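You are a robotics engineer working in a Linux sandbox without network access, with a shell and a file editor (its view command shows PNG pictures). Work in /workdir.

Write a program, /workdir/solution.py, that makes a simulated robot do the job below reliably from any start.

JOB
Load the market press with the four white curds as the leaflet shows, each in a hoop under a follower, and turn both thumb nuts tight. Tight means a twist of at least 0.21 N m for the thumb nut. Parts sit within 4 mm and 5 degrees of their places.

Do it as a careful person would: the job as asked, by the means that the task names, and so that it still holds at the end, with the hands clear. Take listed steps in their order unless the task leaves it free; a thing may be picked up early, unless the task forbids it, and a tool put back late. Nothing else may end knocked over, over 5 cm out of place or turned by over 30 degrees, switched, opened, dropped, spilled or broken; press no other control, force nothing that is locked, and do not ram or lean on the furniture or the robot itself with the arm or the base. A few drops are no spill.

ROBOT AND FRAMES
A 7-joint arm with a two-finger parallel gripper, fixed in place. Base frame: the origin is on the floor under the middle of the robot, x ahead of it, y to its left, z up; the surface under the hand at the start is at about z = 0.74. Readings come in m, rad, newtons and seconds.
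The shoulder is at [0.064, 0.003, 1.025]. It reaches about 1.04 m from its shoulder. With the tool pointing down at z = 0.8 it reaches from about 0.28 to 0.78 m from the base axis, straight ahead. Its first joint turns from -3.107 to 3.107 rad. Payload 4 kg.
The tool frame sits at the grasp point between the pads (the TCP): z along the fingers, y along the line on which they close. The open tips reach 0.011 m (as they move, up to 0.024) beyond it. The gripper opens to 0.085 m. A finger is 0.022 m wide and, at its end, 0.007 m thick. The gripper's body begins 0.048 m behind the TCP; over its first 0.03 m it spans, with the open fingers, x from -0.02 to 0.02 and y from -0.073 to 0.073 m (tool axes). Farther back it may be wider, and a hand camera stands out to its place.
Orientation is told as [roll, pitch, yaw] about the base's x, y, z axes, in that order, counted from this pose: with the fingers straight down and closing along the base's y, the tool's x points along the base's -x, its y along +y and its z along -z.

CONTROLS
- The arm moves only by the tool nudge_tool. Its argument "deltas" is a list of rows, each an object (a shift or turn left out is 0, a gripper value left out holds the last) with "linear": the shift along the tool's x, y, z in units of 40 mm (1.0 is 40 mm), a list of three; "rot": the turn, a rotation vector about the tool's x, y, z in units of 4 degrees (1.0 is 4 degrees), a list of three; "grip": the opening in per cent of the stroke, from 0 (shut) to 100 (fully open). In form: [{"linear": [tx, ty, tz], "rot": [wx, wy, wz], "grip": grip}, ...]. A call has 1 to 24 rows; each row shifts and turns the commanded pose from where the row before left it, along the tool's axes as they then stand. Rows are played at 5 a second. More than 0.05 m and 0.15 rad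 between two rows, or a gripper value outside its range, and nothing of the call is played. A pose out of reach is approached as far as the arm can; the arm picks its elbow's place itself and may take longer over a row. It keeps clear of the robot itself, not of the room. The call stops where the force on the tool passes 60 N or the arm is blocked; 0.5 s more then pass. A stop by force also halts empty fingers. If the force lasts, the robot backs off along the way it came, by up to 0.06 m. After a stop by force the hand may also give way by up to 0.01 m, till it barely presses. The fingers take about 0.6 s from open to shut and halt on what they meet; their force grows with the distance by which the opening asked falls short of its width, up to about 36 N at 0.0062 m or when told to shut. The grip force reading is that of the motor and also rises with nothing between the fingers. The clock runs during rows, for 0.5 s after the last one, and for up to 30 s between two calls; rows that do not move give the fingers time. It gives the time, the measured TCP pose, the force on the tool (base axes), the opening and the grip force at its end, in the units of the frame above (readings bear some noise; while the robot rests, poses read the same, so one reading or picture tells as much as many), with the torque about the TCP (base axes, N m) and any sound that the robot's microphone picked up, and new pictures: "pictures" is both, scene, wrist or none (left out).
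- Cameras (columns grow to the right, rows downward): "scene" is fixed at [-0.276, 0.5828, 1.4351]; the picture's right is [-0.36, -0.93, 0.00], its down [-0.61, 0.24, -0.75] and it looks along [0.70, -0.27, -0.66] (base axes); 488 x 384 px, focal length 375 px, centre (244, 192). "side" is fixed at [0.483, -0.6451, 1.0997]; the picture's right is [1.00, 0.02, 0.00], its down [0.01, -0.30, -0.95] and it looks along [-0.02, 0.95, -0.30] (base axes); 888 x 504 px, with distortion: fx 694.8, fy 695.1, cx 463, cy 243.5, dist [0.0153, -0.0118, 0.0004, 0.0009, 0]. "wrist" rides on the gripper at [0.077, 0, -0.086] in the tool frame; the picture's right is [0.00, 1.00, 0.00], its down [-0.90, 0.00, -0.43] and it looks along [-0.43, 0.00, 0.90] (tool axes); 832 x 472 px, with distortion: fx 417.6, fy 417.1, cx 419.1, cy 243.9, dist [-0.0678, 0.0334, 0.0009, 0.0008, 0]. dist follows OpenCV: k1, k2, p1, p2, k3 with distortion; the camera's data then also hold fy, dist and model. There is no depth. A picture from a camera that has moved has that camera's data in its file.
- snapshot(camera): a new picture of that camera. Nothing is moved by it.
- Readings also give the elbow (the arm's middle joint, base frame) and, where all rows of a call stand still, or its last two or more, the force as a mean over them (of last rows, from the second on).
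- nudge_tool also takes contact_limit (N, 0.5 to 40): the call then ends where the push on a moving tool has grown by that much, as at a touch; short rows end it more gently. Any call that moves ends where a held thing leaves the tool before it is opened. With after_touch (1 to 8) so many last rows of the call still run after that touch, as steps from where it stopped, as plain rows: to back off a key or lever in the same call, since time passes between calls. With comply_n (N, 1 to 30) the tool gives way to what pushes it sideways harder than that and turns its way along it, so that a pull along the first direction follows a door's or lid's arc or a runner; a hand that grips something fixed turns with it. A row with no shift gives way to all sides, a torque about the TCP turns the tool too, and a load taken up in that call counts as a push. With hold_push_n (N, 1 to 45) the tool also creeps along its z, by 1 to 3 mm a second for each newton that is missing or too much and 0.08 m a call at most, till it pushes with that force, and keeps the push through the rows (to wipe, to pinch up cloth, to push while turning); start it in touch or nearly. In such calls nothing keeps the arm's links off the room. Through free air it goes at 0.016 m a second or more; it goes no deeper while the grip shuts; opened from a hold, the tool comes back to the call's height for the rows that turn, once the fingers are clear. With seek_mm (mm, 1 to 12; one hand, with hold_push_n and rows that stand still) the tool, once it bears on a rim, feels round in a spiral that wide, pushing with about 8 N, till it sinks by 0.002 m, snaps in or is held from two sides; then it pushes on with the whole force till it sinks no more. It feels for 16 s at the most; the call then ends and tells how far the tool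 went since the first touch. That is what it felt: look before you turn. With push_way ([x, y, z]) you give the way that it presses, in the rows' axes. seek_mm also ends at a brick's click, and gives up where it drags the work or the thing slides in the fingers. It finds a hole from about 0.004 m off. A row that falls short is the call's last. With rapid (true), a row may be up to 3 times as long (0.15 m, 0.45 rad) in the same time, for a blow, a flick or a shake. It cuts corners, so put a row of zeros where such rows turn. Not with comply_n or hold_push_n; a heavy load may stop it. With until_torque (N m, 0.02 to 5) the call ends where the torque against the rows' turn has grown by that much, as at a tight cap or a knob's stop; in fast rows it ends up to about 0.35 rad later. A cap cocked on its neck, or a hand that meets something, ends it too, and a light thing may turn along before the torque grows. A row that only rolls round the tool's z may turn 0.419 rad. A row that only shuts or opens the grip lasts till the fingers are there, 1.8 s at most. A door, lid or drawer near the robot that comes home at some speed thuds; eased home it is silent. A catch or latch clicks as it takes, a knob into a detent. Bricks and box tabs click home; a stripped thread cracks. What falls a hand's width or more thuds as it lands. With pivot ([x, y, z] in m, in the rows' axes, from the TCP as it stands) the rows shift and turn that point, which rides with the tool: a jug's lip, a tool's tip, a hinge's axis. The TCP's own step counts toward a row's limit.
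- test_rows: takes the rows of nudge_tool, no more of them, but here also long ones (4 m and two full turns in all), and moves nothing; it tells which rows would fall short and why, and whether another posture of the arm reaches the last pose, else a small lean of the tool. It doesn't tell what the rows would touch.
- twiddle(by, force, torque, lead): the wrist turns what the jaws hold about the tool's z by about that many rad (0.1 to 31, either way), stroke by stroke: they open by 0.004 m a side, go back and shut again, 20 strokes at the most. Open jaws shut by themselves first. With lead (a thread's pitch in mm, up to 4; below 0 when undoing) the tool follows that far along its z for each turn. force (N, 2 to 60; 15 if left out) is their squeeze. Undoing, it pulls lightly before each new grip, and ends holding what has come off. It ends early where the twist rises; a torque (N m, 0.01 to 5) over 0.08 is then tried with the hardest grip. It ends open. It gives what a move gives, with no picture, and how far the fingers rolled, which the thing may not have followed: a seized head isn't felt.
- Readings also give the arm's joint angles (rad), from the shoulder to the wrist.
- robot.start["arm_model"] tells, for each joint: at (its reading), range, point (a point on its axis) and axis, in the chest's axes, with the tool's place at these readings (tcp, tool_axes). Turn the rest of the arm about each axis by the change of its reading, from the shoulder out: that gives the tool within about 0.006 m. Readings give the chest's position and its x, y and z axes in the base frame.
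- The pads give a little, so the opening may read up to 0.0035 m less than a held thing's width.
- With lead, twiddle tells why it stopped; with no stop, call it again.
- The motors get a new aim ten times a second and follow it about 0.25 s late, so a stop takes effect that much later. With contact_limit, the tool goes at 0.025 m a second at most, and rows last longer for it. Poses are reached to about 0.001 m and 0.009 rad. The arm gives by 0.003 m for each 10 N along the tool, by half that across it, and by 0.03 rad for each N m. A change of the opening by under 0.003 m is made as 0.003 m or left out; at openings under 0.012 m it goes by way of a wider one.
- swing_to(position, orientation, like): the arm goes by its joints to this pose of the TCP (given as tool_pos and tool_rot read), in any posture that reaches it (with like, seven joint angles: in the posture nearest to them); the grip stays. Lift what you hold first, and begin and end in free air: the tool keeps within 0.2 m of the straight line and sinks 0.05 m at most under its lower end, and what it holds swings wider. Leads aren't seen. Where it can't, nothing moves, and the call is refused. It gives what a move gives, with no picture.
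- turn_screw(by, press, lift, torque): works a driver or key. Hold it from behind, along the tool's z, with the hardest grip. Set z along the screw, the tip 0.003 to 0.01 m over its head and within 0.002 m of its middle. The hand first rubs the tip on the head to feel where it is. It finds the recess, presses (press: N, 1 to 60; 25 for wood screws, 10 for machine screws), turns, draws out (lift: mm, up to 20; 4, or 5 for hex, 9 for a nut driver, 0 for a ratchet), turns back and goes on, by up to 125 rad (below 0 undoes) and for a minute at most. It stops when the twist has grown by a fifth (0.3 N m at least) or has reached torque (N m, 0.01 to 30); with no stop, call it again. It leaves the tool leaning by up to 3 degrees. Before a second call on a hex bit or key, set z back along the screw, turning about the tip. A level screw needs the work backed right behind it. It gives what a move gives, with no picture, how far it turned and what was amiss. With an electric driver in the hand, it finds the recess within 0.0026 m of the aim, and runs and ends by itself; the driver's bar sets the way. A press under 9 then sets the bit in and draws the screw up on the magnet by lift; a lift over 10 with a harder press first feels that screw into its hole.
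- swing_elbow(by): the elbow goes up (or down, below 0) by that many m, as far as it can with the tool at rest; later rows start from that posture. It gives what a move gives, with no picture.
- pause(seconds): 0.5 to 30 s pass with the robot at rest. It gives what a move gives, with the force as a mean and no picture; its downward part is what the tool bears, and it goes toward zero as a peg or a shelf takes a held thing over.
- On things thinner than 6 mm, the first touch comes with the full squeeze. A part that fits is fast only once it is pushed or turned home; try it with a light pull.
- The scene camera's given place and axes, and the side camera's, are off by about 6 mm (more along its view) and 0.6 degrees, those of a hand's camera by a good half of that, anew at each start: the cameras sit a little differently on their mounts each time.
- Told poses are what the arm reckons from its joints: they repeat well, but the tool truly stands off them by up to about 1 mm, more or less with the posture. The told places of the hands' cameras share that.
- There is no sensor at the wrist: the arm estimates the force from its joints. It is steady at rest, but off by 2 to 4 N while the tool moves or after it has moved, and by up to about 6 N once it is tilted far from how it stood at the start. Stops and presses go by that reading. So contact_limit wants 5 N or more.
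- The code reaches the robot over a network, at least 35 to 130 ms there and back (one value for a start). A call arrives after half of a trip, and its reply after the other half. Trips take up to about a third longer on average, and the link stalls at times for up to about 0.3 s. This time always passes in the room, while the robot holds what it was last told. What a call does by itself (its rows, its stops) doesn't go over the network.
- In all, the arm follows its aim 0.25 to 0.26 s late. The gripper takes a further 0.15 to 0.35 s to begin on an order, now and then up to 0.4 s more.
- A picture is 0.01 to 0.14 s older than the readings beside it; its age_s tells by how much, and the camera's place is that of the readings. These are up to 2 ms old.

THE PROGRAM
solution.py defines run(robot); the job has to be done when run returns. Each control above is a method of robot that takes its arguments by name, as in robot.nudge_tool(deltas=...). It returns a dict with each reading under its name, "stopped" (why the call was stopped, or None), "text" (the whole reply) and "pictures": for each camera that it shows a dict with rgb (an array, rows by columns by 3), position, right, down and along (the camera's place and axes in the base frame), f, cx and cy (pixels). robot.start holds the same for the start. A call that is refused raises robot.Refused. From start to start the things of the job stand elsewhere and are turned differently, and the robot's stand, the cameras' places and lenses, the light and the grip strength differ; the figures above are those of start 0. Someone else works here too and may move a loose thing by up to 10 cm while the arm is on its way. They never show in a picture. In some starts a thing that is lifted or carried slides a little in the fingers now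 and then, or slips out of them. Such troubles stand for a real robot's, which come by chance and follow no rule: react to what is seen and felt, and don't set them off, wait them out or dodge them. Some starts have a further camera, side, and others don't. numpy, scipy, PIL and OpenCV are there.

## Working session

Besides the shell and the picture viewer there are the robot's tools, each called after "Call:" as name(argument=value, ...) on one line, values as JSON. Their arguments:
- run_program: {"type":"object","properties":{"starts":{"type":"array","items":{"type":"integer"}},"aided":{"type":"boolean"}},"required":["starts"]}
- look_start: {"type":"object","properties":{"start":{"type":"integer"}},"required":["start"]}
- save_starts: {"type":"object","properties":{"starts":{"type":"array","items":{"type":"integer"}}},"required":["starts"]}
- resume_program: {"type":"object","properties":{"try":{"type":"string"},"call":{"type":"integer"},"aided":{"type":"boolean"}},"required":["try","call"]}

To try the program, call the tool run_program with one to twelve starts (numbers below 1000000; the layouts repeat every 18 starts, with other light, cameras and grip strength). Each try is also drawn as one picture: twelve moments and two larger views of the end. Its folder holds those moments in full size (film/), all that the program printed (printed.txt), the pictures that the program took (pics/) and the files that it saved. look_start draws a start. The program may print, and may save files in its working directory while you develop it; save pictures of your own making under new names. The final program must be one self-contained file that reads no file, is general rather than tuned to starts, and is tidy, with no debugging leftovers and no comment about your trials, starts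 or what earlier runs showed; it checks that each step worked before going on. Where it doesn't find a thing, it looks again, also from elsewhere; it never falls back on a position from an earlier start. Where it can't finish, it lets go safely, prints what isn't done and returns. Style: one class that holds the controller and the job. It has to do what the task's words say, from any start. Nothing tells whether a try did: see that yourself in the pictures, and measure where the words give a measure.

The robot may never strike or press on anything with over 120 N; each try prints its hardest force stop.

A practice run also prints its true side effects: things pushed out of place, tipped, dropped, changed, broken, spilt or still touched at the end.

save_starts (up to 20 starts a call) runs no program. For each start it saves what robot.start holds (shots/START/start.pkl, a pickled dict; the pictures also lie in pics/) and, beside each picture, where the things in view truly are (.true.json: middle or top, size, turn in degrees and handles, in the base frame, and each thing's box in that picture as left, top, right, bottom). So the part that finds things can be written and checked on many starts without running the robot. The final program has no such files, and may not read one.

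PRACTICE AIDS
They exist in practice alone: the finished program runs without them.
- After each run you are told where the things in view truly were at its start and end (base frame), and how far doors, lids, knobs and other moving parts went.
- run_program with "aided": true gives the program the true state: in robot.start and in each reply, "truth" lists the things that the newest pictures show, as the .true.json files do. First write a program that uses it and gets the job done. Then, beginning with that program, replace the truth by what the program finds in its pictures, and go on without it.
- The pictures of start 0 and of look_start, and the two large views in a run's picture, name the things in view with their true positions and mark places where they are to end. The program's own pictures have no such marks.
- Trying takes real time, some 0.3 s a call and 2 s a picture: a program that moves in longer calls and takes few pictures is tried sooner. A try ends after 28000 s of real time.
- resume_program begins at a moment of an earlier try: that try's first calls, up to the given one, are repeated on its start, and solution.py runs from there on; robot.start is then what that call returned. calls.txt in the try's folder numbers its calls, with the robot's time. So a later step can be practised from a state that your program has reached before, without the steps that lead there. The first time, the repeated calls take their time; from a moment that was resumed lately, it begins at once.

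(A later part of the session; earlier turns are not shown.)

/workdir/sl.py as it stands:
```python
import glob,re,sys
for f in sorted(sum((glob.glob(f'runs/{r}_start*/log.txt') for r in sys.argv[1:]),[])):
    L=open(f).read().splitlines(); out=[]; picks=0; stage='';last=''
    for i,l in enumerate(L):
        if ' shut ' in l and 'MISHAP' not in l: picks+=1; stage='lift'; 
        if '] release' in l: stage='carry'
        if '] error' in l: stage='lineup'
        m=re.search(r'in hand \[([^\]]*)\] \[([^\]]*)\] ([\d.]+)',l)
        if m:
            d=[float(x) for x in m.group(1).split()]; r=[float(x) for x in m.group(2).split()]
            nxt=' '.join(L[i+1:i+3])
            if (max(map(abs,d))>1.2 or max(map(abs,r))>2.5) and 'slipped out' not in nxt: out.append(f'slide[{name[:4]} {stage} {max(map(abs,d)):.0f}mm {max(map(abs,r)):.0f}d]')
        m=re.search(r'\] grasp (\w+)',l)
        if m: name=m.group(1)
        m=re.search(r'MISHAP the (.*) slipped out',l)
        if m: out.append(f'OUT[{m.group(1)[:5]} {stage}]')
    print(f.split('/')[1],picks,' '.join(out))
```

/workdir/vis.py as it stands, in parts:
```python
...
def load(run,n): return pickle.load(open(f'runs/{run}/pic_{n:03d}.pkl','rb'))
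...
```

```bash
cd /workdir; cat e_nut3.py; cat t_job.py; cat t_q.py; cat tv.py; cat zp.py
```

```text
def EXPERIMENT(job):
    near,far=job.built[-2:]
    job.grip_rate=5000
    job.rise(); job.centre_on(far); job.roll(4.0,0.3)
    for i in range(2):
        if i: job.roll(4.0,0.3)
        job.pinch_nut(12); job.roll(-4.0); job.grip(NUT_OPEN)
    job.say('real %.0f'%(time.time()-job.t0))
    job.tighten()
"""offline job built from a saved picture's state"""
from tv import *
exec(''.join(l.replace('  #F','') for l in open('src/60_job.py') if not l.rstrip().endswith('#D') or 'self.say("stray"' in l))
def job_at(run,n,over=False):
    v=pic(run,n); j=MarketPress.__new__(MarketPress); s=int(run.split('start')[1])%18
    j.arm=measure_arm(pickle.load(open(f'shots/{s}/start.pkl','rb'))); j.steps=leaflet_steps(); j.catches=0
    j.built,j.loose,j.stand,j.leaflet,j.held,j.camera,j.aim,j.gap=v.built,v.loose,v.stand,v.leaflet,v.held,v.camera,v.tool,v.gap
    for t in j.loose: t.tried=[]
    j.say=lambda *a: print(*a); j.change=lambda a,b:'%s %s'%(np.round((a[0]-b[0])*1000,1),np.round(np.degrees(spin_of(a[1]@b[1].T)),1))
    if over: j.overview=[pic(run,k,v.camera) for k in range(8)]
    return j
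from t_job import *
import time
j=job_at('026_start68',260,over=True)
j.loose=[]
for k,z,rots in ((1,.778,[[np.pi/2,0,0]]),(3,.773,[[np.pi/2,0,0]]),(5,.7735,[[np.pi/2,0,0]]),(16,.7638,[[np.pi/2,0,0]]),(14,.764,[[np.pi/2,0,0]]),(0,.778,[[np.pi/2,0,0]]),(0,.763,[[np.pi,0,0]])):
  step=j.steps[k]
  keep=j.built; j.built=keep[:k]
  for yaw in (0,0.8,1.6,2.4):
    t=Record(shape=step.shape,pose=(np.array([.397,.383,z]),spin(yaw*UP)@spin(rots[0])),tried=[],score=1)
    t0=time.time(); g=j.grasp_for(step,t,j.overview,[])
    print(step.shape.name,yaw,round(time.time()-t0,1), g and (round(g.cost,2),g.opening,np.round(to_polar(j.arm,g.tool),2),np.round(g.hold[0],4),np.round(spin_of(TOOL_DOWN@g.hold[1]),2)))
  j.built=keep
import glob,pickle,os,sys,time
exec(''.join(open(f).read() for f in sorted(glob.glob('src/[0-5]*.py'))))
from vis import grid
np.set_printoptions(suppress=True,linewidth=200,precision=2)
c_,s_=np.cos(0.44509),np.sin(0.44509)
MOUNT=(np.array([0.0768,0,-0.0862]),np.array([[0,-c_,-s_],[1,0,0],[0,-s_,c_]]))
def views_of(run,cal=8):
    V=[]
    for f in sorted(glob.glob(f'runs/{run}/pic_*.pkl')):
        V.append(pickle.load(open(f,'rb')))
    cam=Record(mount=MOUNT,correction=(np.zeros(3),np.eye(3)),table=None,margin=41); D=V; V=[make_view(d,d['gap'],cam) for d in D[:cal]]
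    cf=f'runs/{run}/cal.pkl'
    if not os.path.exists(cf): pickle.dump(camera_correction(V[:cal]),open(cf,'wb'))
    fix=pickle.load(open(cf,'rb')); tab=table_colour(V[:cal])
    cam=Record(mount=MOUNT,correction=fix,table=tab,margin=7); V=[make_view(d,d['gap'],cam) for d in D]
    for v,d in zip(V,D): v.tag=d['tag']
    return V
def mapimg(v):
    im=v.rgb[:,:,::-1]*0.25
    for k,c in dict(white=(255,255,255),red=(0,0,255),green=(0,255,0),brass=(0,255,255),board=(120,60,0)).items(): im=im+likeness(v,k,np.dstack(np.meshgrid(np.arange(832),np.arange(472))))[...,None]*np.array(c)*0.75
    im[v.free==0]=(90,0,90)
    return np.clip(im,0,255).astype(np.uint8)

def draw(v,items,scale=1,crop=None):
    im=cv2.resize(v.rgb[:,:,::-1],None,fx=scale,fy=scale,interpolation=cv2.INTER_CUBIC)
    for shape,pose in items:
        c=contour(v,shape,pose)
        for u,k in zip(c.pixels,c.marked):
            cv2.circle(im,tuple(np.round(((u+0.5)*scale-0.5)*16).astype(int).tolist()),12,(255,0,255) if k else (0,255,0),-1,cv2.LINE_AA,4)
    if crop is not None:
        u=(project(v,items[0][1][0])*scale).astype(int); im=np.pad(im,((crop,crop),(crop,crop),(0,0))); u=np.clip(u,0,[832*scale,472*scale]).astype(int); im=im[u[1]:u[1]+2*crop,u[0]:u[0]+2*crop]
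    return np.ascontiguousarray(im)

SHAPES = {s.name: s for s in (PLANK, BAR, HOOP, CURD, FOLLOWER, NUT, STAND, LEAFLET)}
def unpack(d): return None if d is None else Record(**{**d, 'shape': SHAPES[d['shape']]})
def pic(run,n,cam=None):
    d=pickle.load(open(f'runs/{run}/pic_{n:03d}.pkl','rb')); d['rgb']=cv2.imdecode(d['png'],1); st=d['state']
    v=make_view(d,d['gap'],cam or Record(**st['camera'])); v.who=d['who']; v.truth=d['truth']; v.gap=d['gap']
    v.built=[unpack(t) for t in st['built']]; v.loose=[unpack(t) for t in st['loose']]; v.stand=unpack(st['stand']); v.held=unpack(st['held']); v.leaflet=unpack(st['leaflet']); v.camera=Record(**st['camera'])
    return v
"""zp.py RUN x,y,z halfwidth_m n... : crops about a point"""
from tv import *
run=sys.argv[1]; p=np.array([float(x) for x in sys.argv[2].split(',')]); hw=float(sys.argv[3]); ims=[]; size=400; cols=4
for a in sys.argv[4:]:
    if a[0]=='c': cols=int(a[1:]); continue
    v=pic(run,int(a)); x,y=project(v,p); w=hw*v.focal[0]/((p-v.pose[0])@v.pose[1][:,2])
    k=size/2/w; im=draw(v,[],k); x,y,w=int(np.clip(x,0,832)*k),int(np.clip(y,0,472)*k),size//2
    im=np.pad(im,((w,w),(w,w),(0,0)))[y:y+2*w,x:x+2*w].copy(); cv2.putText(im,a,(5,20),0,0.7,(0,255,255),2); ims.append(im)
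cv2.imwrite('v/a.png',grid(ims,cols))
```

```bash
cd /workdir; nproc; free -m; ls runs | grep -E "^0(19|20|21)"; cat e_nut2.py; grep -n "torque\|tq" runs/020*/log.txt | head -40; grep -h "turned" runs/026_start59/log.txt runs/026_start56/log.txt runs/026_start62/log.txt
```

```text
2
               total        used        free      shared  buff/cache   available
Mem:            3984         356        3634          13         235        3628
Swap:              0           0           0
019_start5
020_start5
021_start5
def txt(job,tag): job.say(tag,job.reply['tool_pos'],'F',job.reply['ft_force'],'T',job.reply['ft_torque'],'g',job.gap,job.reply['grasp_force'],'q',job.reply['joint angles'],job.reply['stopped'],[l for l in job.reply['text'].splitlines() if 'hear' in l or 'sound' in l],'real %.0f'%(time.time()-job.t0))
def nut_angle(v,pose):
    sh=Record(**{**vars(NUT),'name':'curd','pieces':[],'colour':None,'marks':marks(ring(0.0147,0.0055,144),ring(1,0,144),UP)})
    L=contour(v,sh,pose); off,w=edge_offsets(v,sh,L,3)
    d=L.points-pose[0]; th=np.arctan2(d[:,1],d[:,0])
    A=np.c_[np.ones(len(th)),np.cos(th),np.sin(th),np.cos(12*th),np.sin(12*th)]
    x=np.linalg.lstsq(A*w[:,None],off*w,rcond=None)[0]
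    return np.arctan2(x[4],x[3])/12,np.hypot(x[3],x[4])
def see(job,nut):
    v=job.look(); p=fit([v],NUT,nut.pose,(0.003,0.003,0.0003,0.003,0.003,0.01),(12,8,5,3,3)); a,m=nut_angle(v,p)
    job.say('   nut',p[0]*1000,'ang %.1f amp %.2f'%(np.degrees(a)%30,m),'tool',v.tool[0]*1000,'%.1f'%(np.degrees(np.arctan2(v.tool[1][1,1],v.tool[1][0,1]))%30)); return a
def wrist(job,place,rot,by):
    q=np.array(job.reply['joint angles']); q[6]-=by; rot=rot@spin(by*UP)
    job.note(job.robot.swing_to(position=list(place),like=q.tolist(),orientation=Rotation.from_matrix(rot@TOOL_DOWN).as_euler('xyz').tolist())); job.aim=job.pose; txt(job,'swing %.2f'%by); return rot
def EXPERIMENT(job):
    near,far=job.built[-2:]
    job.rise(); job.centre_on(far); txt(job,'centred')
    place,rot=job.pose; place=[float(x) for x in place]
    see(job,far)
    rot=wrist(job,place,rot,-1.0); see(job,far)
    rot=wrist(job,place,rot,4.0); see(job,far)
    rot=wrist(job,place,rot,-4.0); see(job,far)
    for opening in (0.026,0.026,0.0245,0.0245):
        job.grip(opening); txt(job,'shut'); out=[]
        for i in range(10):
            job.follow([(job.aim[0],job.aim[1]@spin(np.radians(4.5)*UP))]); out.append('%.2f/%.1f'%(job.reply['ft_torque'][2],job.gap*1000))
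        job.say('STAIR',*out); job.grip(0.042); txt(job,'open'); see(job,far)
    job.rise()
[1073 1486s] turned 14.5 0.03 0.0297 31.3
[1076 1489s] turned 15.6 0.08 0.0297 30.7
[1079 1491s] turned 14.6 -0.1 0.0297 31.1
[1082 1494s] turned 15.0 0.14 0.0297 30.8
[1085 1496s] turned 14.6 0.1 0.0297 30.8
[1101 1518s] turned 22.0 -0.05 0.0275 19.6
[1104 1520s] turned 14.7 -0.03 0.0275 18.7
[1107 1523s] turned 13.1 0.19 0.0279 19.0
[1110 1526s] turned 2.2 0.09 0.0275 18.8
[1113 1529s] turned 22.8 0.04 0.0299 31.8
[1129 1551s] turned 14.9 0.31 0.0297 31.4
[1132 1554s] turned 24.0 -0.06 0.0288 29.3
[1135 1556s] turned 3.5 0.08 0.0293 29.8
[1138 1559s] turned 1.3 0.05 0.0297 30.5
[1157 1581s] turned 1.6 0.0 0.0299 31.4
[1160 1585s] turned 29.7 0.15 0.0299 31.2
[1179 1608s] turned 9.7 0.03 0.0299 31.9
[1182 1610s] turned 7.4 0.04 0.0299 31.6
[1185 1614s] turned 16.8 0.21 0.0279 18.4
[1188 1616s] turned 0.5 0.17 0.0279 19.0
[1191 1619s] turned 1.0 -0.01 0.0275 18.9
[1213 1645s] turned 2.4 0.03 0.0299 31.4
[1216 1648s] turned 0.0 0.13 0.0299 31.4
[1058 1554s] turned 14.4 -0.1 0.0301 33.1
[1061 1557s] turned 14.7 0.01 0.0301 33.4
[1064 1560s] turned 13.7 0.0 0.0294 27.1
[1067 1564s] turned 0.4 0.14 0.0294 27.9
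[1070 1567s] turned 29.1 0.12 0.0294 29.5
[1086 1591s] turned 29.3 -0.37 0.0282 21.5
[1089 1594s] turned 1.1 -0.21 0.0282 22.0
[1105 1616s] turned 2.9 0.11 0.0291 28.9
[1108 1619s] turned 3.0 0.31 0.0291 27.4
[1023 1466s] turned 15.5 -0.02 0.0275 21.7
[1026 1469s] turned 15.4 -0.03 0.0275 21.4
[1029 1471s] turned 14.5 -0.08 0.0275 21.3
[1032 1474s] turned 13.1 0.14 0.0281 22.2
[1035 1477s] turned 21.4 0.0 0.0299 30.8
[1051 1500s] turned 0.6 0.02 0.0275 18.6
[1054 1502s] turned 15.3 -0.05 0.0275 18.5
[1057 1505s] turned 15.6 0.02 0.0275 18.3
[1060 1508s] turned 28.4 0.02 0.0275 18.6
[1063 1510s] turned 18.0 -0.04 0.0296 25.4
[1082 1535s] turned 14.8 -0.11 0.0299 25.4
[1085 1538s] turned 14.6 -0.06 0.0299 25.9
[1088 1541s] turned 0.2 0.09 0.0299 30.8
[1091 1543s] turned 3.7 0.06 0.0299 29.4
[1107 1566s] turned 25.9 0.17 0.0281 22.2
[1110 1568s] turned 0.8 0.19 0.0281 21.5
[1126 1589s] turned 0.4 0.06 0.0299 26.0
[1129 1592s] turned 6.3 0.21 0.0296 24.4
[1132 1595s] turned 0.0 0.24 0.0296 24.7
[1135 1598s] turned 0.3 0.1 0.0296 24.3
[1151 1618s] turned 2.7 0.18 0.0281 19.4
[1154 1621s] turned 29.5 0.21 0.0281 19.7
```

```bash
cd /workdir; sed -n 1,140p runs/020*/log.txt | cut -c1-200; tail -5 runs/026_start59/calls.txt | cut -c1-300
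```

```text
[805 1240s] grip 0.044 0.0452 0.1
[808 1243s] pic 0
[811 1248s] pic 1
[811 1248s] nut [430.372 476.069 954.085] [-0.6 -0.3 -0.1] [ 0. -0.  0.] 0.7
[811 1248s] centre [ 0.5  0.8 -0. ] [ 0.1 -0.2 -0.3]
[814 1250s] pic 2
[814 1250s] centre [-0.1 -0.2  0.1] [0.  0.3 0.2]
[814 1250s] centred [0.4308, 0.4759, 0.9724] F [1.5, 2.4, -1.7] T [-0.43, 0.21, -0.16] g 0.0452 0.0 q [0.738, 0.808, -0.41, 0.929, 0.29, 1.457, 0.749] None [] real 54
[816 1251s] pic 3
[816 1251s]    nut [431.303 476.579 954.043] ang 21.7 amp 0.66 tool [430.324 475.875 972.289] 13.9
[817 1255s] swing -1.00 [0.4308, 0.4765, 0.9728] F [1.6, 0.0, -0.9] T [-0.1, 0.34, 0.07] g 0.0448 0.1 q [0.73, 0.808, -0.431, 0.934, 0.304, 1.45, 1.733] None [] real 61
[819 1256s] pic 4
[819 1256s]    nut [431.026 477.171 954.062] ang 22.1 amp 0.61 tool [430.156 476.341 972.631] 10.8
[820 1268s] swing 4.00 [0.4307, 0.4757, 0.9729] F [2.3, 1.0, -1.1] T [-0.3, 0.34, -0.13] g 0.0452 0.1 q [0.744, 0.805, -0.393, 0.932, 0.274, 1.452, -2.243] None [] real 78
[822 1270s] pic 5
[822 1270s]    nut [429.866 476.534 954.049] ang 22.0 amp 0.51 tool [430.08  475.877 972.757] 22.1
[823 1282s] swing -4.00 [0.4311, 0.4759, 0.973] F [2.4, 1.1, -0.3] T [-0.27, 0.27, 0.0] g 0.0452 0.1 q [0.738, 0.81, -0.419, 0.929, 0.3, 1.457, 1.735] None [] real 124
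[825 1283s] pic 6
[825 1283s]    nut [431.222 477.168 954.065] ang 21.9 amp 0.64 tool [430.503 475.791 973.034] 11.3
[826 1285s] grip 0.026 0.028 6.7
[826 1285s] shut [0.4314, 0.4765, 0.9732] F [3.9, 4.0, -0.7] T [-0.34, 0.34, 0.03] g 0.028 6.7 q [0.737, 0.81, -0.421, 0.927, 0.302, 1.457, 1.744] None [] real 133
[836 1293s] STAIR -0.01/28.0 0.01/28.0 -0.03/28.0 0.01/28.0 -0.04/28.0 -0.11/28.0 -0.05/28.0 -0.06/28.0 -0.10/27.6 0.02/27.6
[837 1295s] grip 0.042 0.0424 0.1
[837 1295s] open [0.4308, 0.4757, 0.9728] F [1.0, 1.4, -0.4] T [-0.27, 0.17, 0.01] g 0.0424 0.1 q [0.792, 0.791, -0.262, 0.93, 0.176, 1.445, 1.025] None [] real 202
[839 1296s] pic 7
[839 1296s]    nut [431.305 476.805 954.051] ang 4.1 amp 0.67 tool [430.356 475.998 972.694] 26.2
[840 1298s] grip 0.026 0.0276 6.6
[840 1298s] shut [0.4313, 0.4759, 0.973] F [1.9, 1.9, -1.4] T [-0.17, 0.02, -0.01] g 0.0276 6.6 q [0.792, 0.791, -0.262, 0.93, 0.176, 1.443, 1.025] None [] real 209
[850 1306s] STAIR 0.06/27.6 0.09/27.6 0.12/27.6 0.17/27.6 0.08/27.6 0.06/27.6 0.13/27.6 0.12/27.6 0.05/27.6 0.08/27.6
[851 1307s] grip 0.042 0.0424 0.0
[851 1307s] open [0.4307, 0.4759, 0.9729] F [2.4, 1.9, -0.6] T [-0.37, 0.28, 0.04] g 0.0424 0.0 q [0.878, 0.773, -0.065, 0.939, 0.04, 1.433, 0.312] None [] real 279
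[853 1308s] pic 8
[853 1308s]    nut [431.05  476.196 954.056] ang 18.5 amp 0.61 tool [430.326 476.007 972.605] 11.0
[854 1310s] grip 0.0245 0.0276 14.4
[854 1310s] shut [0.4307, 0.4759, 0.9729] F [2.2, 1.9, -0.8] T [-0.37, 0.27, 0.04] g 0.0276 14.4 q [0.878, 0.773, -0.065, 0.939, 0.04, 1.433, 0.312] None [] real 290
[864 1318s] STAIR 0.03/27.6 0.03/27.6 0.14/27.6 0.04/27.6 0.17/27.6 0.17/27.6 0.13/27.6 0.06/27.6 -0.06/27.6 0.05/27.6
[865 1320s] grip 0.042 0.0424 0.0
[865 1320s] open [0.4305, 0.4764, 0.9729] F [1.5, 2.4, 0.7] T [-0.48, 0.09, 0.04] g 0.0424 0.0 q [0.948, 0.768, 0.099, 0.946, -0.075, 1.431, -0.412] None [] real 367
[867 1321s] pic 9
[867 1321s]    nut [430.785 476.035 954.075] ang 3.5 amp 0.59 tool [430.131 476.51  972.565] 25.9
[868 1323s] grip 0.0245 0.0276 14.5
[868 1323s] shut [0.4305, 0.4765, 0.9729] F [1.4, 2.6, 0.6] T [-0.51, 0.07, 0.06] g 0.0276 14.5 q [0.948, 0.768, 0.099, 0.946, -0.075, 1.431, -0.412] None [] real 389
[878 1331s] STAIR 0.06/27.6 0.05/27.6 0.14/27.6 0.13/27.6 0.02/27.6 -0.03/27.6 0.04/27.6 0.16/27.6 0.13/27.6 0.03/27.6
[879 1333s] grip 0.042 0.0424 0.1
[879 1333s] open [0.4306, 0.4759, 0.9727] F [-0.2, 0.2, 0.1] T [-0.15, -0.02, 0.03] g 0.0424 0.1 q [1.014, 0.771, 0.26, 0.951, -0.188, 1.44, -1.127] None [] real 459
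[881 1334s] pic 10
[881 1334s]    nut [430.118 476.045 954.07 ] ang 19.5 amp 0.63 tool [430.203 475.873 972.395] 11.2
[882 1336s] end real 476
1226 1662.1 s pause
1227 1662.2 s snapshot
1228 1665.1 s nudge_tool
1229 1666.2 s pause
1230 1666.2 s snapshot
```

```bash
cd /workdir; cut -c1-220 runs/021_start5/log.txt | grep -v "pic \|centre" | head -90; ls runs/021_start5 | head -30; grep -n "Mean\|mean" -r runs/020_start5/printed.txt runs/021_start5/printed.txt | head
```

```text
[805 1238s] grip 0.044 0.0452 0.1
[811 1246s] nut [431.057 476.184 953.962] [ 0.1 -0.2 -0.2] [ 0. -0. -0.] 0.67 [0.67, 0.845, -0.613, 0.925, 0.445, 1.482, 1.759]
[813 1252s] grip 0.0261 0.028 5.9
[815 1258s] grip 0.044 0.0444 0.1
[817 1264s] grip 0.0261 0.028 10.3
[819 1271s] grip 0.044 0.0444 0.0
[819 1271s] real 146
[825 1280s] nut [430.87  476.48  955.742] [-0.2  0.3  1.8] [ 0.  0. -0.] 0.69 [0.977, 0.77, 0.164, 0.946, -0.113, 1.433, 2.066]
[826 1282s] grip 0.0261 0.0276 6.8
[828 1287s] grip 0.044 0.0444 0.0
[831 1292s] grip 0.044 0.0444 0.0
[837 1299s] nut [300.376 330.65  962.154] [-0.2  0.4  0.2] [-0.  0.  0.] 0.78 [1.133, 0.307, 0.258, 1.717, -0.087, 1.133, 2.096]
[838 1302s] grip 0.0245 0.03 21.9
[841 1311s] grip 0.044 0.044 0.0
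[843 1316s] grip 0.0261 0.03 16.9
[845 1323s] grip 0.044 0.0444 0.0
[847 1329s] grip 0.0257 0.03 17.8
[849 1335s] grip 0.044 0.044 0.1
[851 1341s] grip 0.0256 0.0296 16.9
[853 1347s] grip 0.044 0.044 0.0
[859 1357s] nut [300.233 331.144 958.739] [-0.1  0.5 -3.4] [-0.  0.  0.] 0.73 [0.112, 0.735, -1.44, 1.689, 0.738, 1.391, 1.272]
[863 1361s] grip 0.0257 0.0288 13.2
[865 1368s] grip 0.044 0.0444 0.1
[867 1374s] grip 0.0257 0.028 10.2
[869 1380s] grip 0.044 0.0444 0.1
[871 1386s] grip 0.0257 0.0284 10.6
[873 1392s] grip 0.044 0.0444 0.1
[875 1398s] grip 0.0255 0.0284 13.5
[877 1405s] grip 0.044 0.0444 0.0
[883 1415s] nut [300.208 330.708 955.204] [-0.  -0.4 -3.5] [-0. -0.  0.] 0.72 [0.12, 0.817, -1.527, 1.695, 0.824, 1.456, 1.19]
[886 1422s] grip 0.044 0.0444 0.0
[892 1429s] nut [300.411 330.862 955.035] [ 0.2  0.2 -0.2] [-0.  0.  0.] 0.7 [0.117, 0.81, -1.513, 1.7, 0.815, 1.442, 1.201]
[892 1429s] idle [-0.54, 0.26, 0.07]
[893 1431s] grip 0.0231 0.0276 22.4
[896 1434s] torque 0.0 0.0276 22.2
[898 1435s] turned 15.0 0.05 []
[899 1437s] torque 0.01 0.0276 22.2
[901 1438s] turned 15.1 0.06 []
[902 1439s] torque 0.0 0.0276 22.5
[904 1440s] turned 15.5 0.06 []
[905 1442s] torque 0.12 0.0276 22.3
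[907 1443s] turned 13.7 0.07 []
[908 1445s] torque 0.05 0.0276 21.8
[910 1446s] turned 16.5 0.01 []
[911 1448s] grip 0.044 0.0444 0.1
[911 1448s] idle [-0.43, -0.04, 0.02]
[914 1455s] grip 0.044 0.044 0.1
[920 1463s] nut [431.041 476.459 955.1  ] [ 0.2 -0.  -0.6] [ 0. -0. -0.] 0.61 [0.532, 0.998, -1.162, 0.916, 0.883, 1.635, 1.555]
[923 1465s] idle [-0.26, 0.27, -0.02]
[924 1467s] grip 0.0231 0.0292 31.6
[927 1470s] torque 0.1 0.0292 31.5
[929 1471s] turned 15.3 0.07 []
[930 1472s] torque 0.12 0.0292 31.0
[932 1474s] turned 15.3 0.13 []
[933 1475s] torque 0.23 0.0292 30.8
[935 1476s] turned 15.8 0.14 []
[936 1478s] torque 0.31 0.0292 31.4
[938 1479s] turned 14.1 0.17 []
[939 1481s] torque -0.02 0.0288 29.8
[941 1482s] turned 15.0 -0.09 []
[942 1484s] grip 0.044 0.044 0.1
[942 1484s] idle [-0.22, 0.37, -0.01]
[945 1491s] grip 0.044 0.044 0.1
[951 1499s] nut [300.327 331.153 954.412] [-0.1  0.3 -0.6] [-0.  0.  0.] 0.74 [0.115, 0.812, -1.511, 1.695, 0.812, 1.442, 1.21]
[954 1501s] idle [-0.09, 0.2, 0.0]
[955 1503s] grip 0.0231 0.0276 20.6
[958 1506s] torque 0.01 0.0276 20.8
[960 1507s] turned 15.1 0.05 []
[961 1509s] torque 0.2 0.0276 20.6
[963 1510s] turned 15.7 0.17 []
[964 1512s] torque 0.08 0.0276 21.1
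[966 1513s] turned 14.7 0.14 []
[967 1515s] torque 0.43 0.0296 33.9
[969 1516s] turned 29.7 0.41 []
[970 1518s] torque 0.4 0.0296 35.2
[972 1520s] turned 1.6 0.34 []
[973 1521s] grip 0.044 0.0448 0.0
[973 1521s] idle [-0.1, 0.22, 0.12]
[976 1529s] grip 0.044 0.0448 0.0
[982 1536s] nut [430.883 476.51  954.336] [-0.2  0.1 -0.8] [ 0.  0. -0.] 0.68 [0.536, 1.002, -1.157, 0.908, 0.88, 1.641, 1.564]
[982 1536s] idle [-0.33, -0.06, 0.03]
[983 1538s] grip 0.0231 0.0288 26.8
[986 1541s] torque 0.0 0.0276 19.0
[988 1542s] turned 10.8 -0.01 []
[989 1544s] torque 0.37 0.03 34.7
[991 1545s] turned 19.6 0.17 []
[992 1547s] torque 0.16 0.03 33.9
[994 1548s] turned 0.8 -0.02 []
[995 1550s] torque 0.13 0.03 34.3
[997 1551s] turned 29.9 0.04 []
calls.txt
film
film.png
log.txt
pic_000.pkl
pic_001.pkl
pic_002.pkl
pic_003.pkl
pic_004.pkl
pic_005.pkl
pic_006.pkl
pic_007.pkl
pic_008.pkl
pic_009.pkl
pic_010.pkl
pic_011.pkl
pic_012.pkl
pic_013.pkl
pic_014.pkl
pic_015.pkl
pic_016.pkl
pic_017.pkl
pic_018.pkl
pic_019.pkl
pic_020.pkl
pic_021.pkl
pic_022.pkl
pic_023.pkl
pic_024.pkl
pic_025.pkl
```

```bash
cd /workdir; ls runs/026_start59 | grep -v "^pic_\|^state_"; ls runs/026_start59/film; cat runs/026_start59/printed.txt | cut -c1-600 | head -30; cat truth.py | head -40; python3 - <<'E'
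import pickle,glob
for f in sorted(glob.glob('runs/019_start5/pic_*.pkl'))[-1:]+sorted(glob.glob('runs/018_start5/pic_*.pkl'))[-3:]:
    d=pickle.load(open(f,'rb')); print(f,d['truth'])
E
```

```text
calls.txt
film
film.png
log.txt
pics
printed.txt
solution.py
00_0s.png
01_70s.png
02_111s.png
03_177s.png
04_282s.png
05_393s.png
06_606s.png
07_792s.png
08_976s.png
09_1204s.png
10_1407s.png
11_1666s.png
Trying again: the follower slipped in the fingers.
Trying again: the follower slipped out of the fingers.
Trying again: the thumb nut slipped in the fingers.
Trying again: the thumb nut slipped out of the fingers.
The press is loaded and both thumb nuts are tight.
import json
def things(s):
    seen={}
    for c in ['scene','side','wrist']:
        try: t=json.load(open(f'shots/{s}/pics/000_{c}.true.json'))
        except Exception as e: continue
        for th in t['things']:
            seen[(th['name'],tuple(th['centre']))]=th
    return [seen[k] for k in sorted(seen)]
runs/019_start5/pic_000.pkl None
runs/018_start5/pic_267.pkl None
runs/018_start5/pic_268.pkl None
runs/018_start5/pic_269.pkl None
```

```bash
cd /workdir
grep -h "\] release" runs/02[236]_start*/log.txt | python3 -c "
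import sys,re,numpy as np
t=[]
for l in sys.stdin:
    a=[float(x) for x in re.findall(r'-?\d+\.?\d*(?:e-?\d+)?',l.split('[')[-1])]
    t.append(np.degrees(np.hypot(a[-2],a[-1])))
print(np.histogram(t,[0,2,6,12,20,30,40,60]))"
grep -h "\] grasp" runs/02[236]_start*/log.txt | python3 -c "
import sys,re,numpy as np,collections
t=collections.Counter()
for l in sys.stdin:
    a=[float(x) for x in re.findall(r'-?\d+\.?\d*(?:e-?\d+)?',l.split('[')[-1])]
    t[l.split()[3],round(abs(np.degrees(a[1])))]+=1
print(sorted(t.items()))"
python3 sl.py 026 | tail -40; python3 -c "
import json;t=json.load(open('shots/0/pics/000_scene.true.json'));print(t.keys());[print(x) for x in t['things'][:8]]"
```

```text
(array([280,  13, 213,  16,  10,  12,  12]), array([ 0,  2,  6, 12, 20, 30, 40, 60]))
[(('bar', 0), 24), (('bar', 8), 2), (('curd', 0), 47), (('curd', 8), 72), (('curd', 16), 3), (('curd', 25), 1), (('curd', 45), 2), (('follower', 0), 52), (('follower', 8), 66), (('hoop', 0), 37), (('hoop', 8), 69), (('hoop', 16), 12), (('hoop', 25), 7), (('hoop', 35), 2), (('plank', 0), 79), (('plank', 8), 1), (('plank', 16), 1), (('plank', 25), 3), (('thumb', 0), 68), (('thumb', 25), 2)]
026_start33 17 
026_start35 20 slide[curd carry 6mm 2d] OUT[plank lift] slide[hoop lineup 2mm 0d] slide[curd carry 6mm 0d] OUT[follo lift] OUT[thumb lift]
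026_start54 7 slide[plan lineup 6mm 14d] OUT[plank lineup] slide[plan carry 4mm 3d]
026_start56 19 slide[plan carry 3mm 3d] OUT[hoop lift] slide[curd carry 4mm 0d]
026_start57 18 slide[hoop lift 7mm 0d] slide[hoop carry 1mm 0d] slide[curd carry 5mm 0d] slide[curd carry 3mm 0d] slide[curd lift 1mm 0d] slide[bar carry 3mm 3d] OUT[thumb carry]
026_start59 19 slide[plan carry 2mm 2d] slide[plan carry 5mm 4d] OUT[follo lift] slide[bar carry 3mm 4d] slide[thum carry 4mm 0d] OUT[thumb lift]
026_start62 17 slide[curd lift 2mm 0d] slide[curd lineup 4mm 0d]
026_start63 17 slide[bar carry 1mm 1d]
026_start66 17 slide[curd carry 6mm 0d]
026_start68 19 OUT[plank lift] slide[hoop carry 7mm 2d] slide[hoop carry 4mm 0d] slide[hoop lift 4mm 6d] slide[hoop lineup 7mm 0d] slide[hoop lineup 6mm 9d] slide[hoop lineup 6mm 0d] slide[hoop lineup 4mm 11d] OUT[thumb lift]
026_start69 15 OUT[follo carry] OUT[plank carry] OUT[curd lift] OUT[curd lift]
026_start71 17 
dict_keys(['time_s', 'things'])
{'name': 'press stand', 'centre': [0.432, 0.246, 0.85], 'size': [0.28, 0.13, 0.22], 'yaw': 142.0, 'tilt': 0, 'foot_top_z': [0.74, 0.96], 'box': [228, 107, 297, 232]}
{'name': 'drain plank', 'centre': [0.684, 0.037, 0.76], 'size': [0.23, 0.056, 0.02], 'yaw': 45.0, 'tilt': 0, 'foot_top_z': [0.75, 0.77], 'box': [258, 118, 327, 143]}
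{'name': 'cheese hoop', 'centre': [0.245, 0.637, 0.777], 'size': [0.056, 0.056, 0.054], 'yaw': -50.0, 'tilt': 0, 'foot_top_z': [0.75, 0.804], 'box': [114, 261, 146, 298]}
{'name': 'white curd', 'centre': [0.546, -0.007, 0.769], 'size': [0.046, 0.046, 0.038], 'yaw': -132.0, 'tilt': 0, 'foot_top_z': [0.75, 0.788], 'box': [317, 138, 333, 155]}
{'name': 'wooden follower', 'centre': [0.37, 0.47, 0.765], 'size': [0.047, 0.047, 0.03], 'yaw': 17.0, 'tilt': 0, 'foot_top_z': [0.75, 0.78], 'box': [182, 213, 202, 234]}
{'name': 'cheese hoop', 'centre': [0.169, 0.567, 0.777], 'size': [0.056, 0.056, 0.054], 'yaw': -47.0, 'tilt': 0, 'foot_top_z': [0.75, 0.804], 'box': [155, 279, 186, 318]}
{'name': 'white curd', 'centre': [0.52, 0.055, 0.769], 'size': [0.046, 0.046, 0.038], 'yaw': 143.0, 'tilt': 0, 'foot_top_z': [0.75, 0.788], 'box': [303, 146, 319, 164]}
{'name': 'wooden follower', 'centre': [0.289, 0.439, 0.765], 'size': [0.047, 0.047, 0.03], 'yaw': -47.0, 'tilt': 0, 'foot_top_z': [0.75, 0.78], 'box': [204, 232, 225, 254]}
```

```bash
cd /workdir; python3 - <<'E'
import glob,re,numpy as np
for f in sorted(glob.glob('runs/02[236]_start*/log.txt')):
    L=open(f).read().splitlines(); g=None
    for i,l in enumerate(L):
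        if '] grasp' in l: g=l
        if '==== step' in l: st=l.split()[4]
        if '] release' in l:
            a=[float(x) for x in re.findall(r'-?\d+\.?\d*(?:e-?\d+)?',l.split('[')[-1])]
            t=np.degrees(np.hypot(a[-2],a[-1]))
            if t>20:
                out=next((m for m in L[i:] if 'MISHAP' in m or 'placed' in m),'')
                print(f.split('/')[1],st,g.split()[3],g.split('[')[-1],'tilt %.0f'%t,l.split('release')[1][:22],'|',out[10:90])
E
```

```text
022_start10 9 hoop 0.    0.611 0.   ] tilt 35  0.04 0.0207 0.0007 [  |  MISHAP the plank in the press is not where it was
022_start10 9 hoop 0.    0.611 0.   ] tilt 35  0.04 0.0207 0.0007 [  |  MISHAP the plank in the press is not where it was
022_start10 9 hoop 0.    0.611 0.   ] tilt 34  0.02 0.0289 0.0007 [  |  MISHAP the plank in the press is not where it was
022_start10 9 hoop 0.    0.611 0.   ] tilt 34  0.02 0.0286 0.0007 [  |  MISHAP the plank in the press is not where it was
022_start10 9 hoop 0.    0.611 0.   ] tilt 34  0.02 0.0283 0.0007 [  |  MISHAP the plank in the press is not where it was
022_start10 9 hoop 0.    0.611 0.   ] tilt 34  0.02 0.0278 0.0007 [  |  MISHAP the plank in the press is not where it was
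022_start10 9 hoop 0.    0.611 0.   ] tilt 35  0.02 0.0275 0.0007 [  |  MISHAP the plank in the press is not where it was
022_start10 9 hoop 0.    0.611 0.   ] tilt 35  0.02 0.0272 0.0007 [  |  MISHAP the plank in the press is not where it was
022_start10 9 hoop 0.    0.611 0.   ] tilt 35  0.03 0.037 0.0007 [ 0 |  MISHAP the plank in the press is not where it was
022_start10 9 hoop 0.    0.611 0.   ] tilt 35  0.03 0.037 0.0007 [ 0 |  MISHAP the plank in the press is not where it was
022_start14 9 hoop 0.    0.436 0.   ] tilt 25  0.06 0.0313 0.0007 [  |  placed [-1.4 -2.4 -1.1] [-0.6  0.2 -0. ] 0.73
022_start34 11 curd 0.    0.785 0.   ] tilt 45  0.44 0.0428 0.0388 [- |  MISHAP the hoop in the press is not where it was
022_start34 11 curd 0.    0.785 0.   ] tilt 45  0.44 0.0426 0.0386 [- |  MISHAP the hoop in the press is not where it was
022_start34 11 curd 0.    0.785 0.   ] tilt 45  0.45 0.0425 0.0385 [- |  MISHAP the hoop in the press is not where it was
022_start34 11 curd 0.    0.785 0.   ] tilt 45  0.45 0.0423 0.0384 [- |  MISHAP the hoop in the press is not where it was
022_start34 11 curd 0.    0.785 0.   ] tilt 45  0.44 0.0421 0.0381 [- |  MISHAP the hoop in the press is not where it was
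022_start34 11 curd 0.    0.785 0.   ] tilt 46  0.45 0.042 0.0382 [-0 |  MISHAP the hoop in the press is not where it was
022_start34 11 curd 0.    0.785 0.   ] tilt 46  0.45 0.0419 0.0382 [- |  MISHAP the hoop in the press is not where it was
022_start34 11 curd 0.    0.785 0.   ] tilt 46  0.45 0.0418 0.0379 [- |  MISHAP the hoop in the press is not where it was
022_start34 11 curd 0.    0.785 0.   ] tilt 46  0.45 0.0417 0.0382 [- |  MISHAP the hoop in the press is not where it was
022_start34 11 curd 0.    0.785 0.   ] tilt 46  0.45 0.0416 0.0381 [- |  MISHAP the hoop in the press is not where it was
022_start4 7 plank 0.    0.436 0.   ] tilt 25  0.02 0.0181 0.0007 [  |  placed [-0.1 -1.  -0.8] [ 0.1  0.  -0.1] 0.95
022_start4 8 hoop 0.    0.436 0.   ] tilt 25  0.13 0.0213 0.0007 [  |  placed [ 0.6  0.1 -0.8] [-0.1  0.2 -0.4] 0.84
023_start22 7 plank 0.    0.436 0.   ] tilt 24  0.11 0.0163 0.0007 [  |  placed [ 1.1  0.8 -0.6] [ 0.4  0.1 -0.2] 0.95
023_start22 9 hoop 0.    0.436 0.   ] tilt 25  0.0 0.0308 0.0007 [ 0 |  placed [ 0.3 -0.  -0.4] [-0.2  0.2  0.1] 0.73
023_start28 9 hoop 0.    0.611 0.   ] tilt 35  0.03 0.0216 0.0007 [  |  placed [ 0.7 -0.3 -0.6] [-0.5  1.1  0.1] 0.77
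023_start33 7 plank 0.    0.436 0.   ] tilt 24  0.09 0.0181 0.0007 [  |  placed [ 0.4 -0.6 -0.6] [-0.3 -0.1 -0.2] 0.92
023_start35 9 hoop 0.    0.436 0.   ] tilt 25  0.0 0.0299 0.0007 [ 0 |  placed [ 0.7  0.4 -1.2] [-0.9 -0.6  0. ] 0.83
023_start52 11 curd 0.    0.785 0.   ] tilt 45  0.45 0.044 0.0381 [-0 |  placed [-1.3  2.8  1.1] [ 0.1  0.1 -0. ] 1.0
026_start35 9 hoop 0.    0.436 0.   ] tilt 25  0.0 0.0291 0.0007 [ 0 |  placed [-0.2 -0.4 -0.6] [-1.4 -1.6  0.1] 0.8
026_start62 10 curd 0.    0.436 0.   ] tilt 25  0.15 0.0348 0.0368 [  |  placed [-0.9 -0.3  1.6] [0.4 0.9 0. ] 1.0
026_start68 9 hoop 0.    0.436 0.   ] tilt 31  0.07 0.0289 0.0007 [  |  MISHAP the hoop caught on its way down
026_start68 9 hoop 0.    0.436 0.   ] tilt 40  0.38 0.016 0.0007 [ 0 |  MISHAP the hoop caught on its way down
026_start71 9 hoop 0.    0.436 0.   ] tilt 25  0.0 0.029 0.0007 [ 0. |  placed [ 0.1 -0.4 -0.8] [-1.8 -2.1  0. ] 0.77
```

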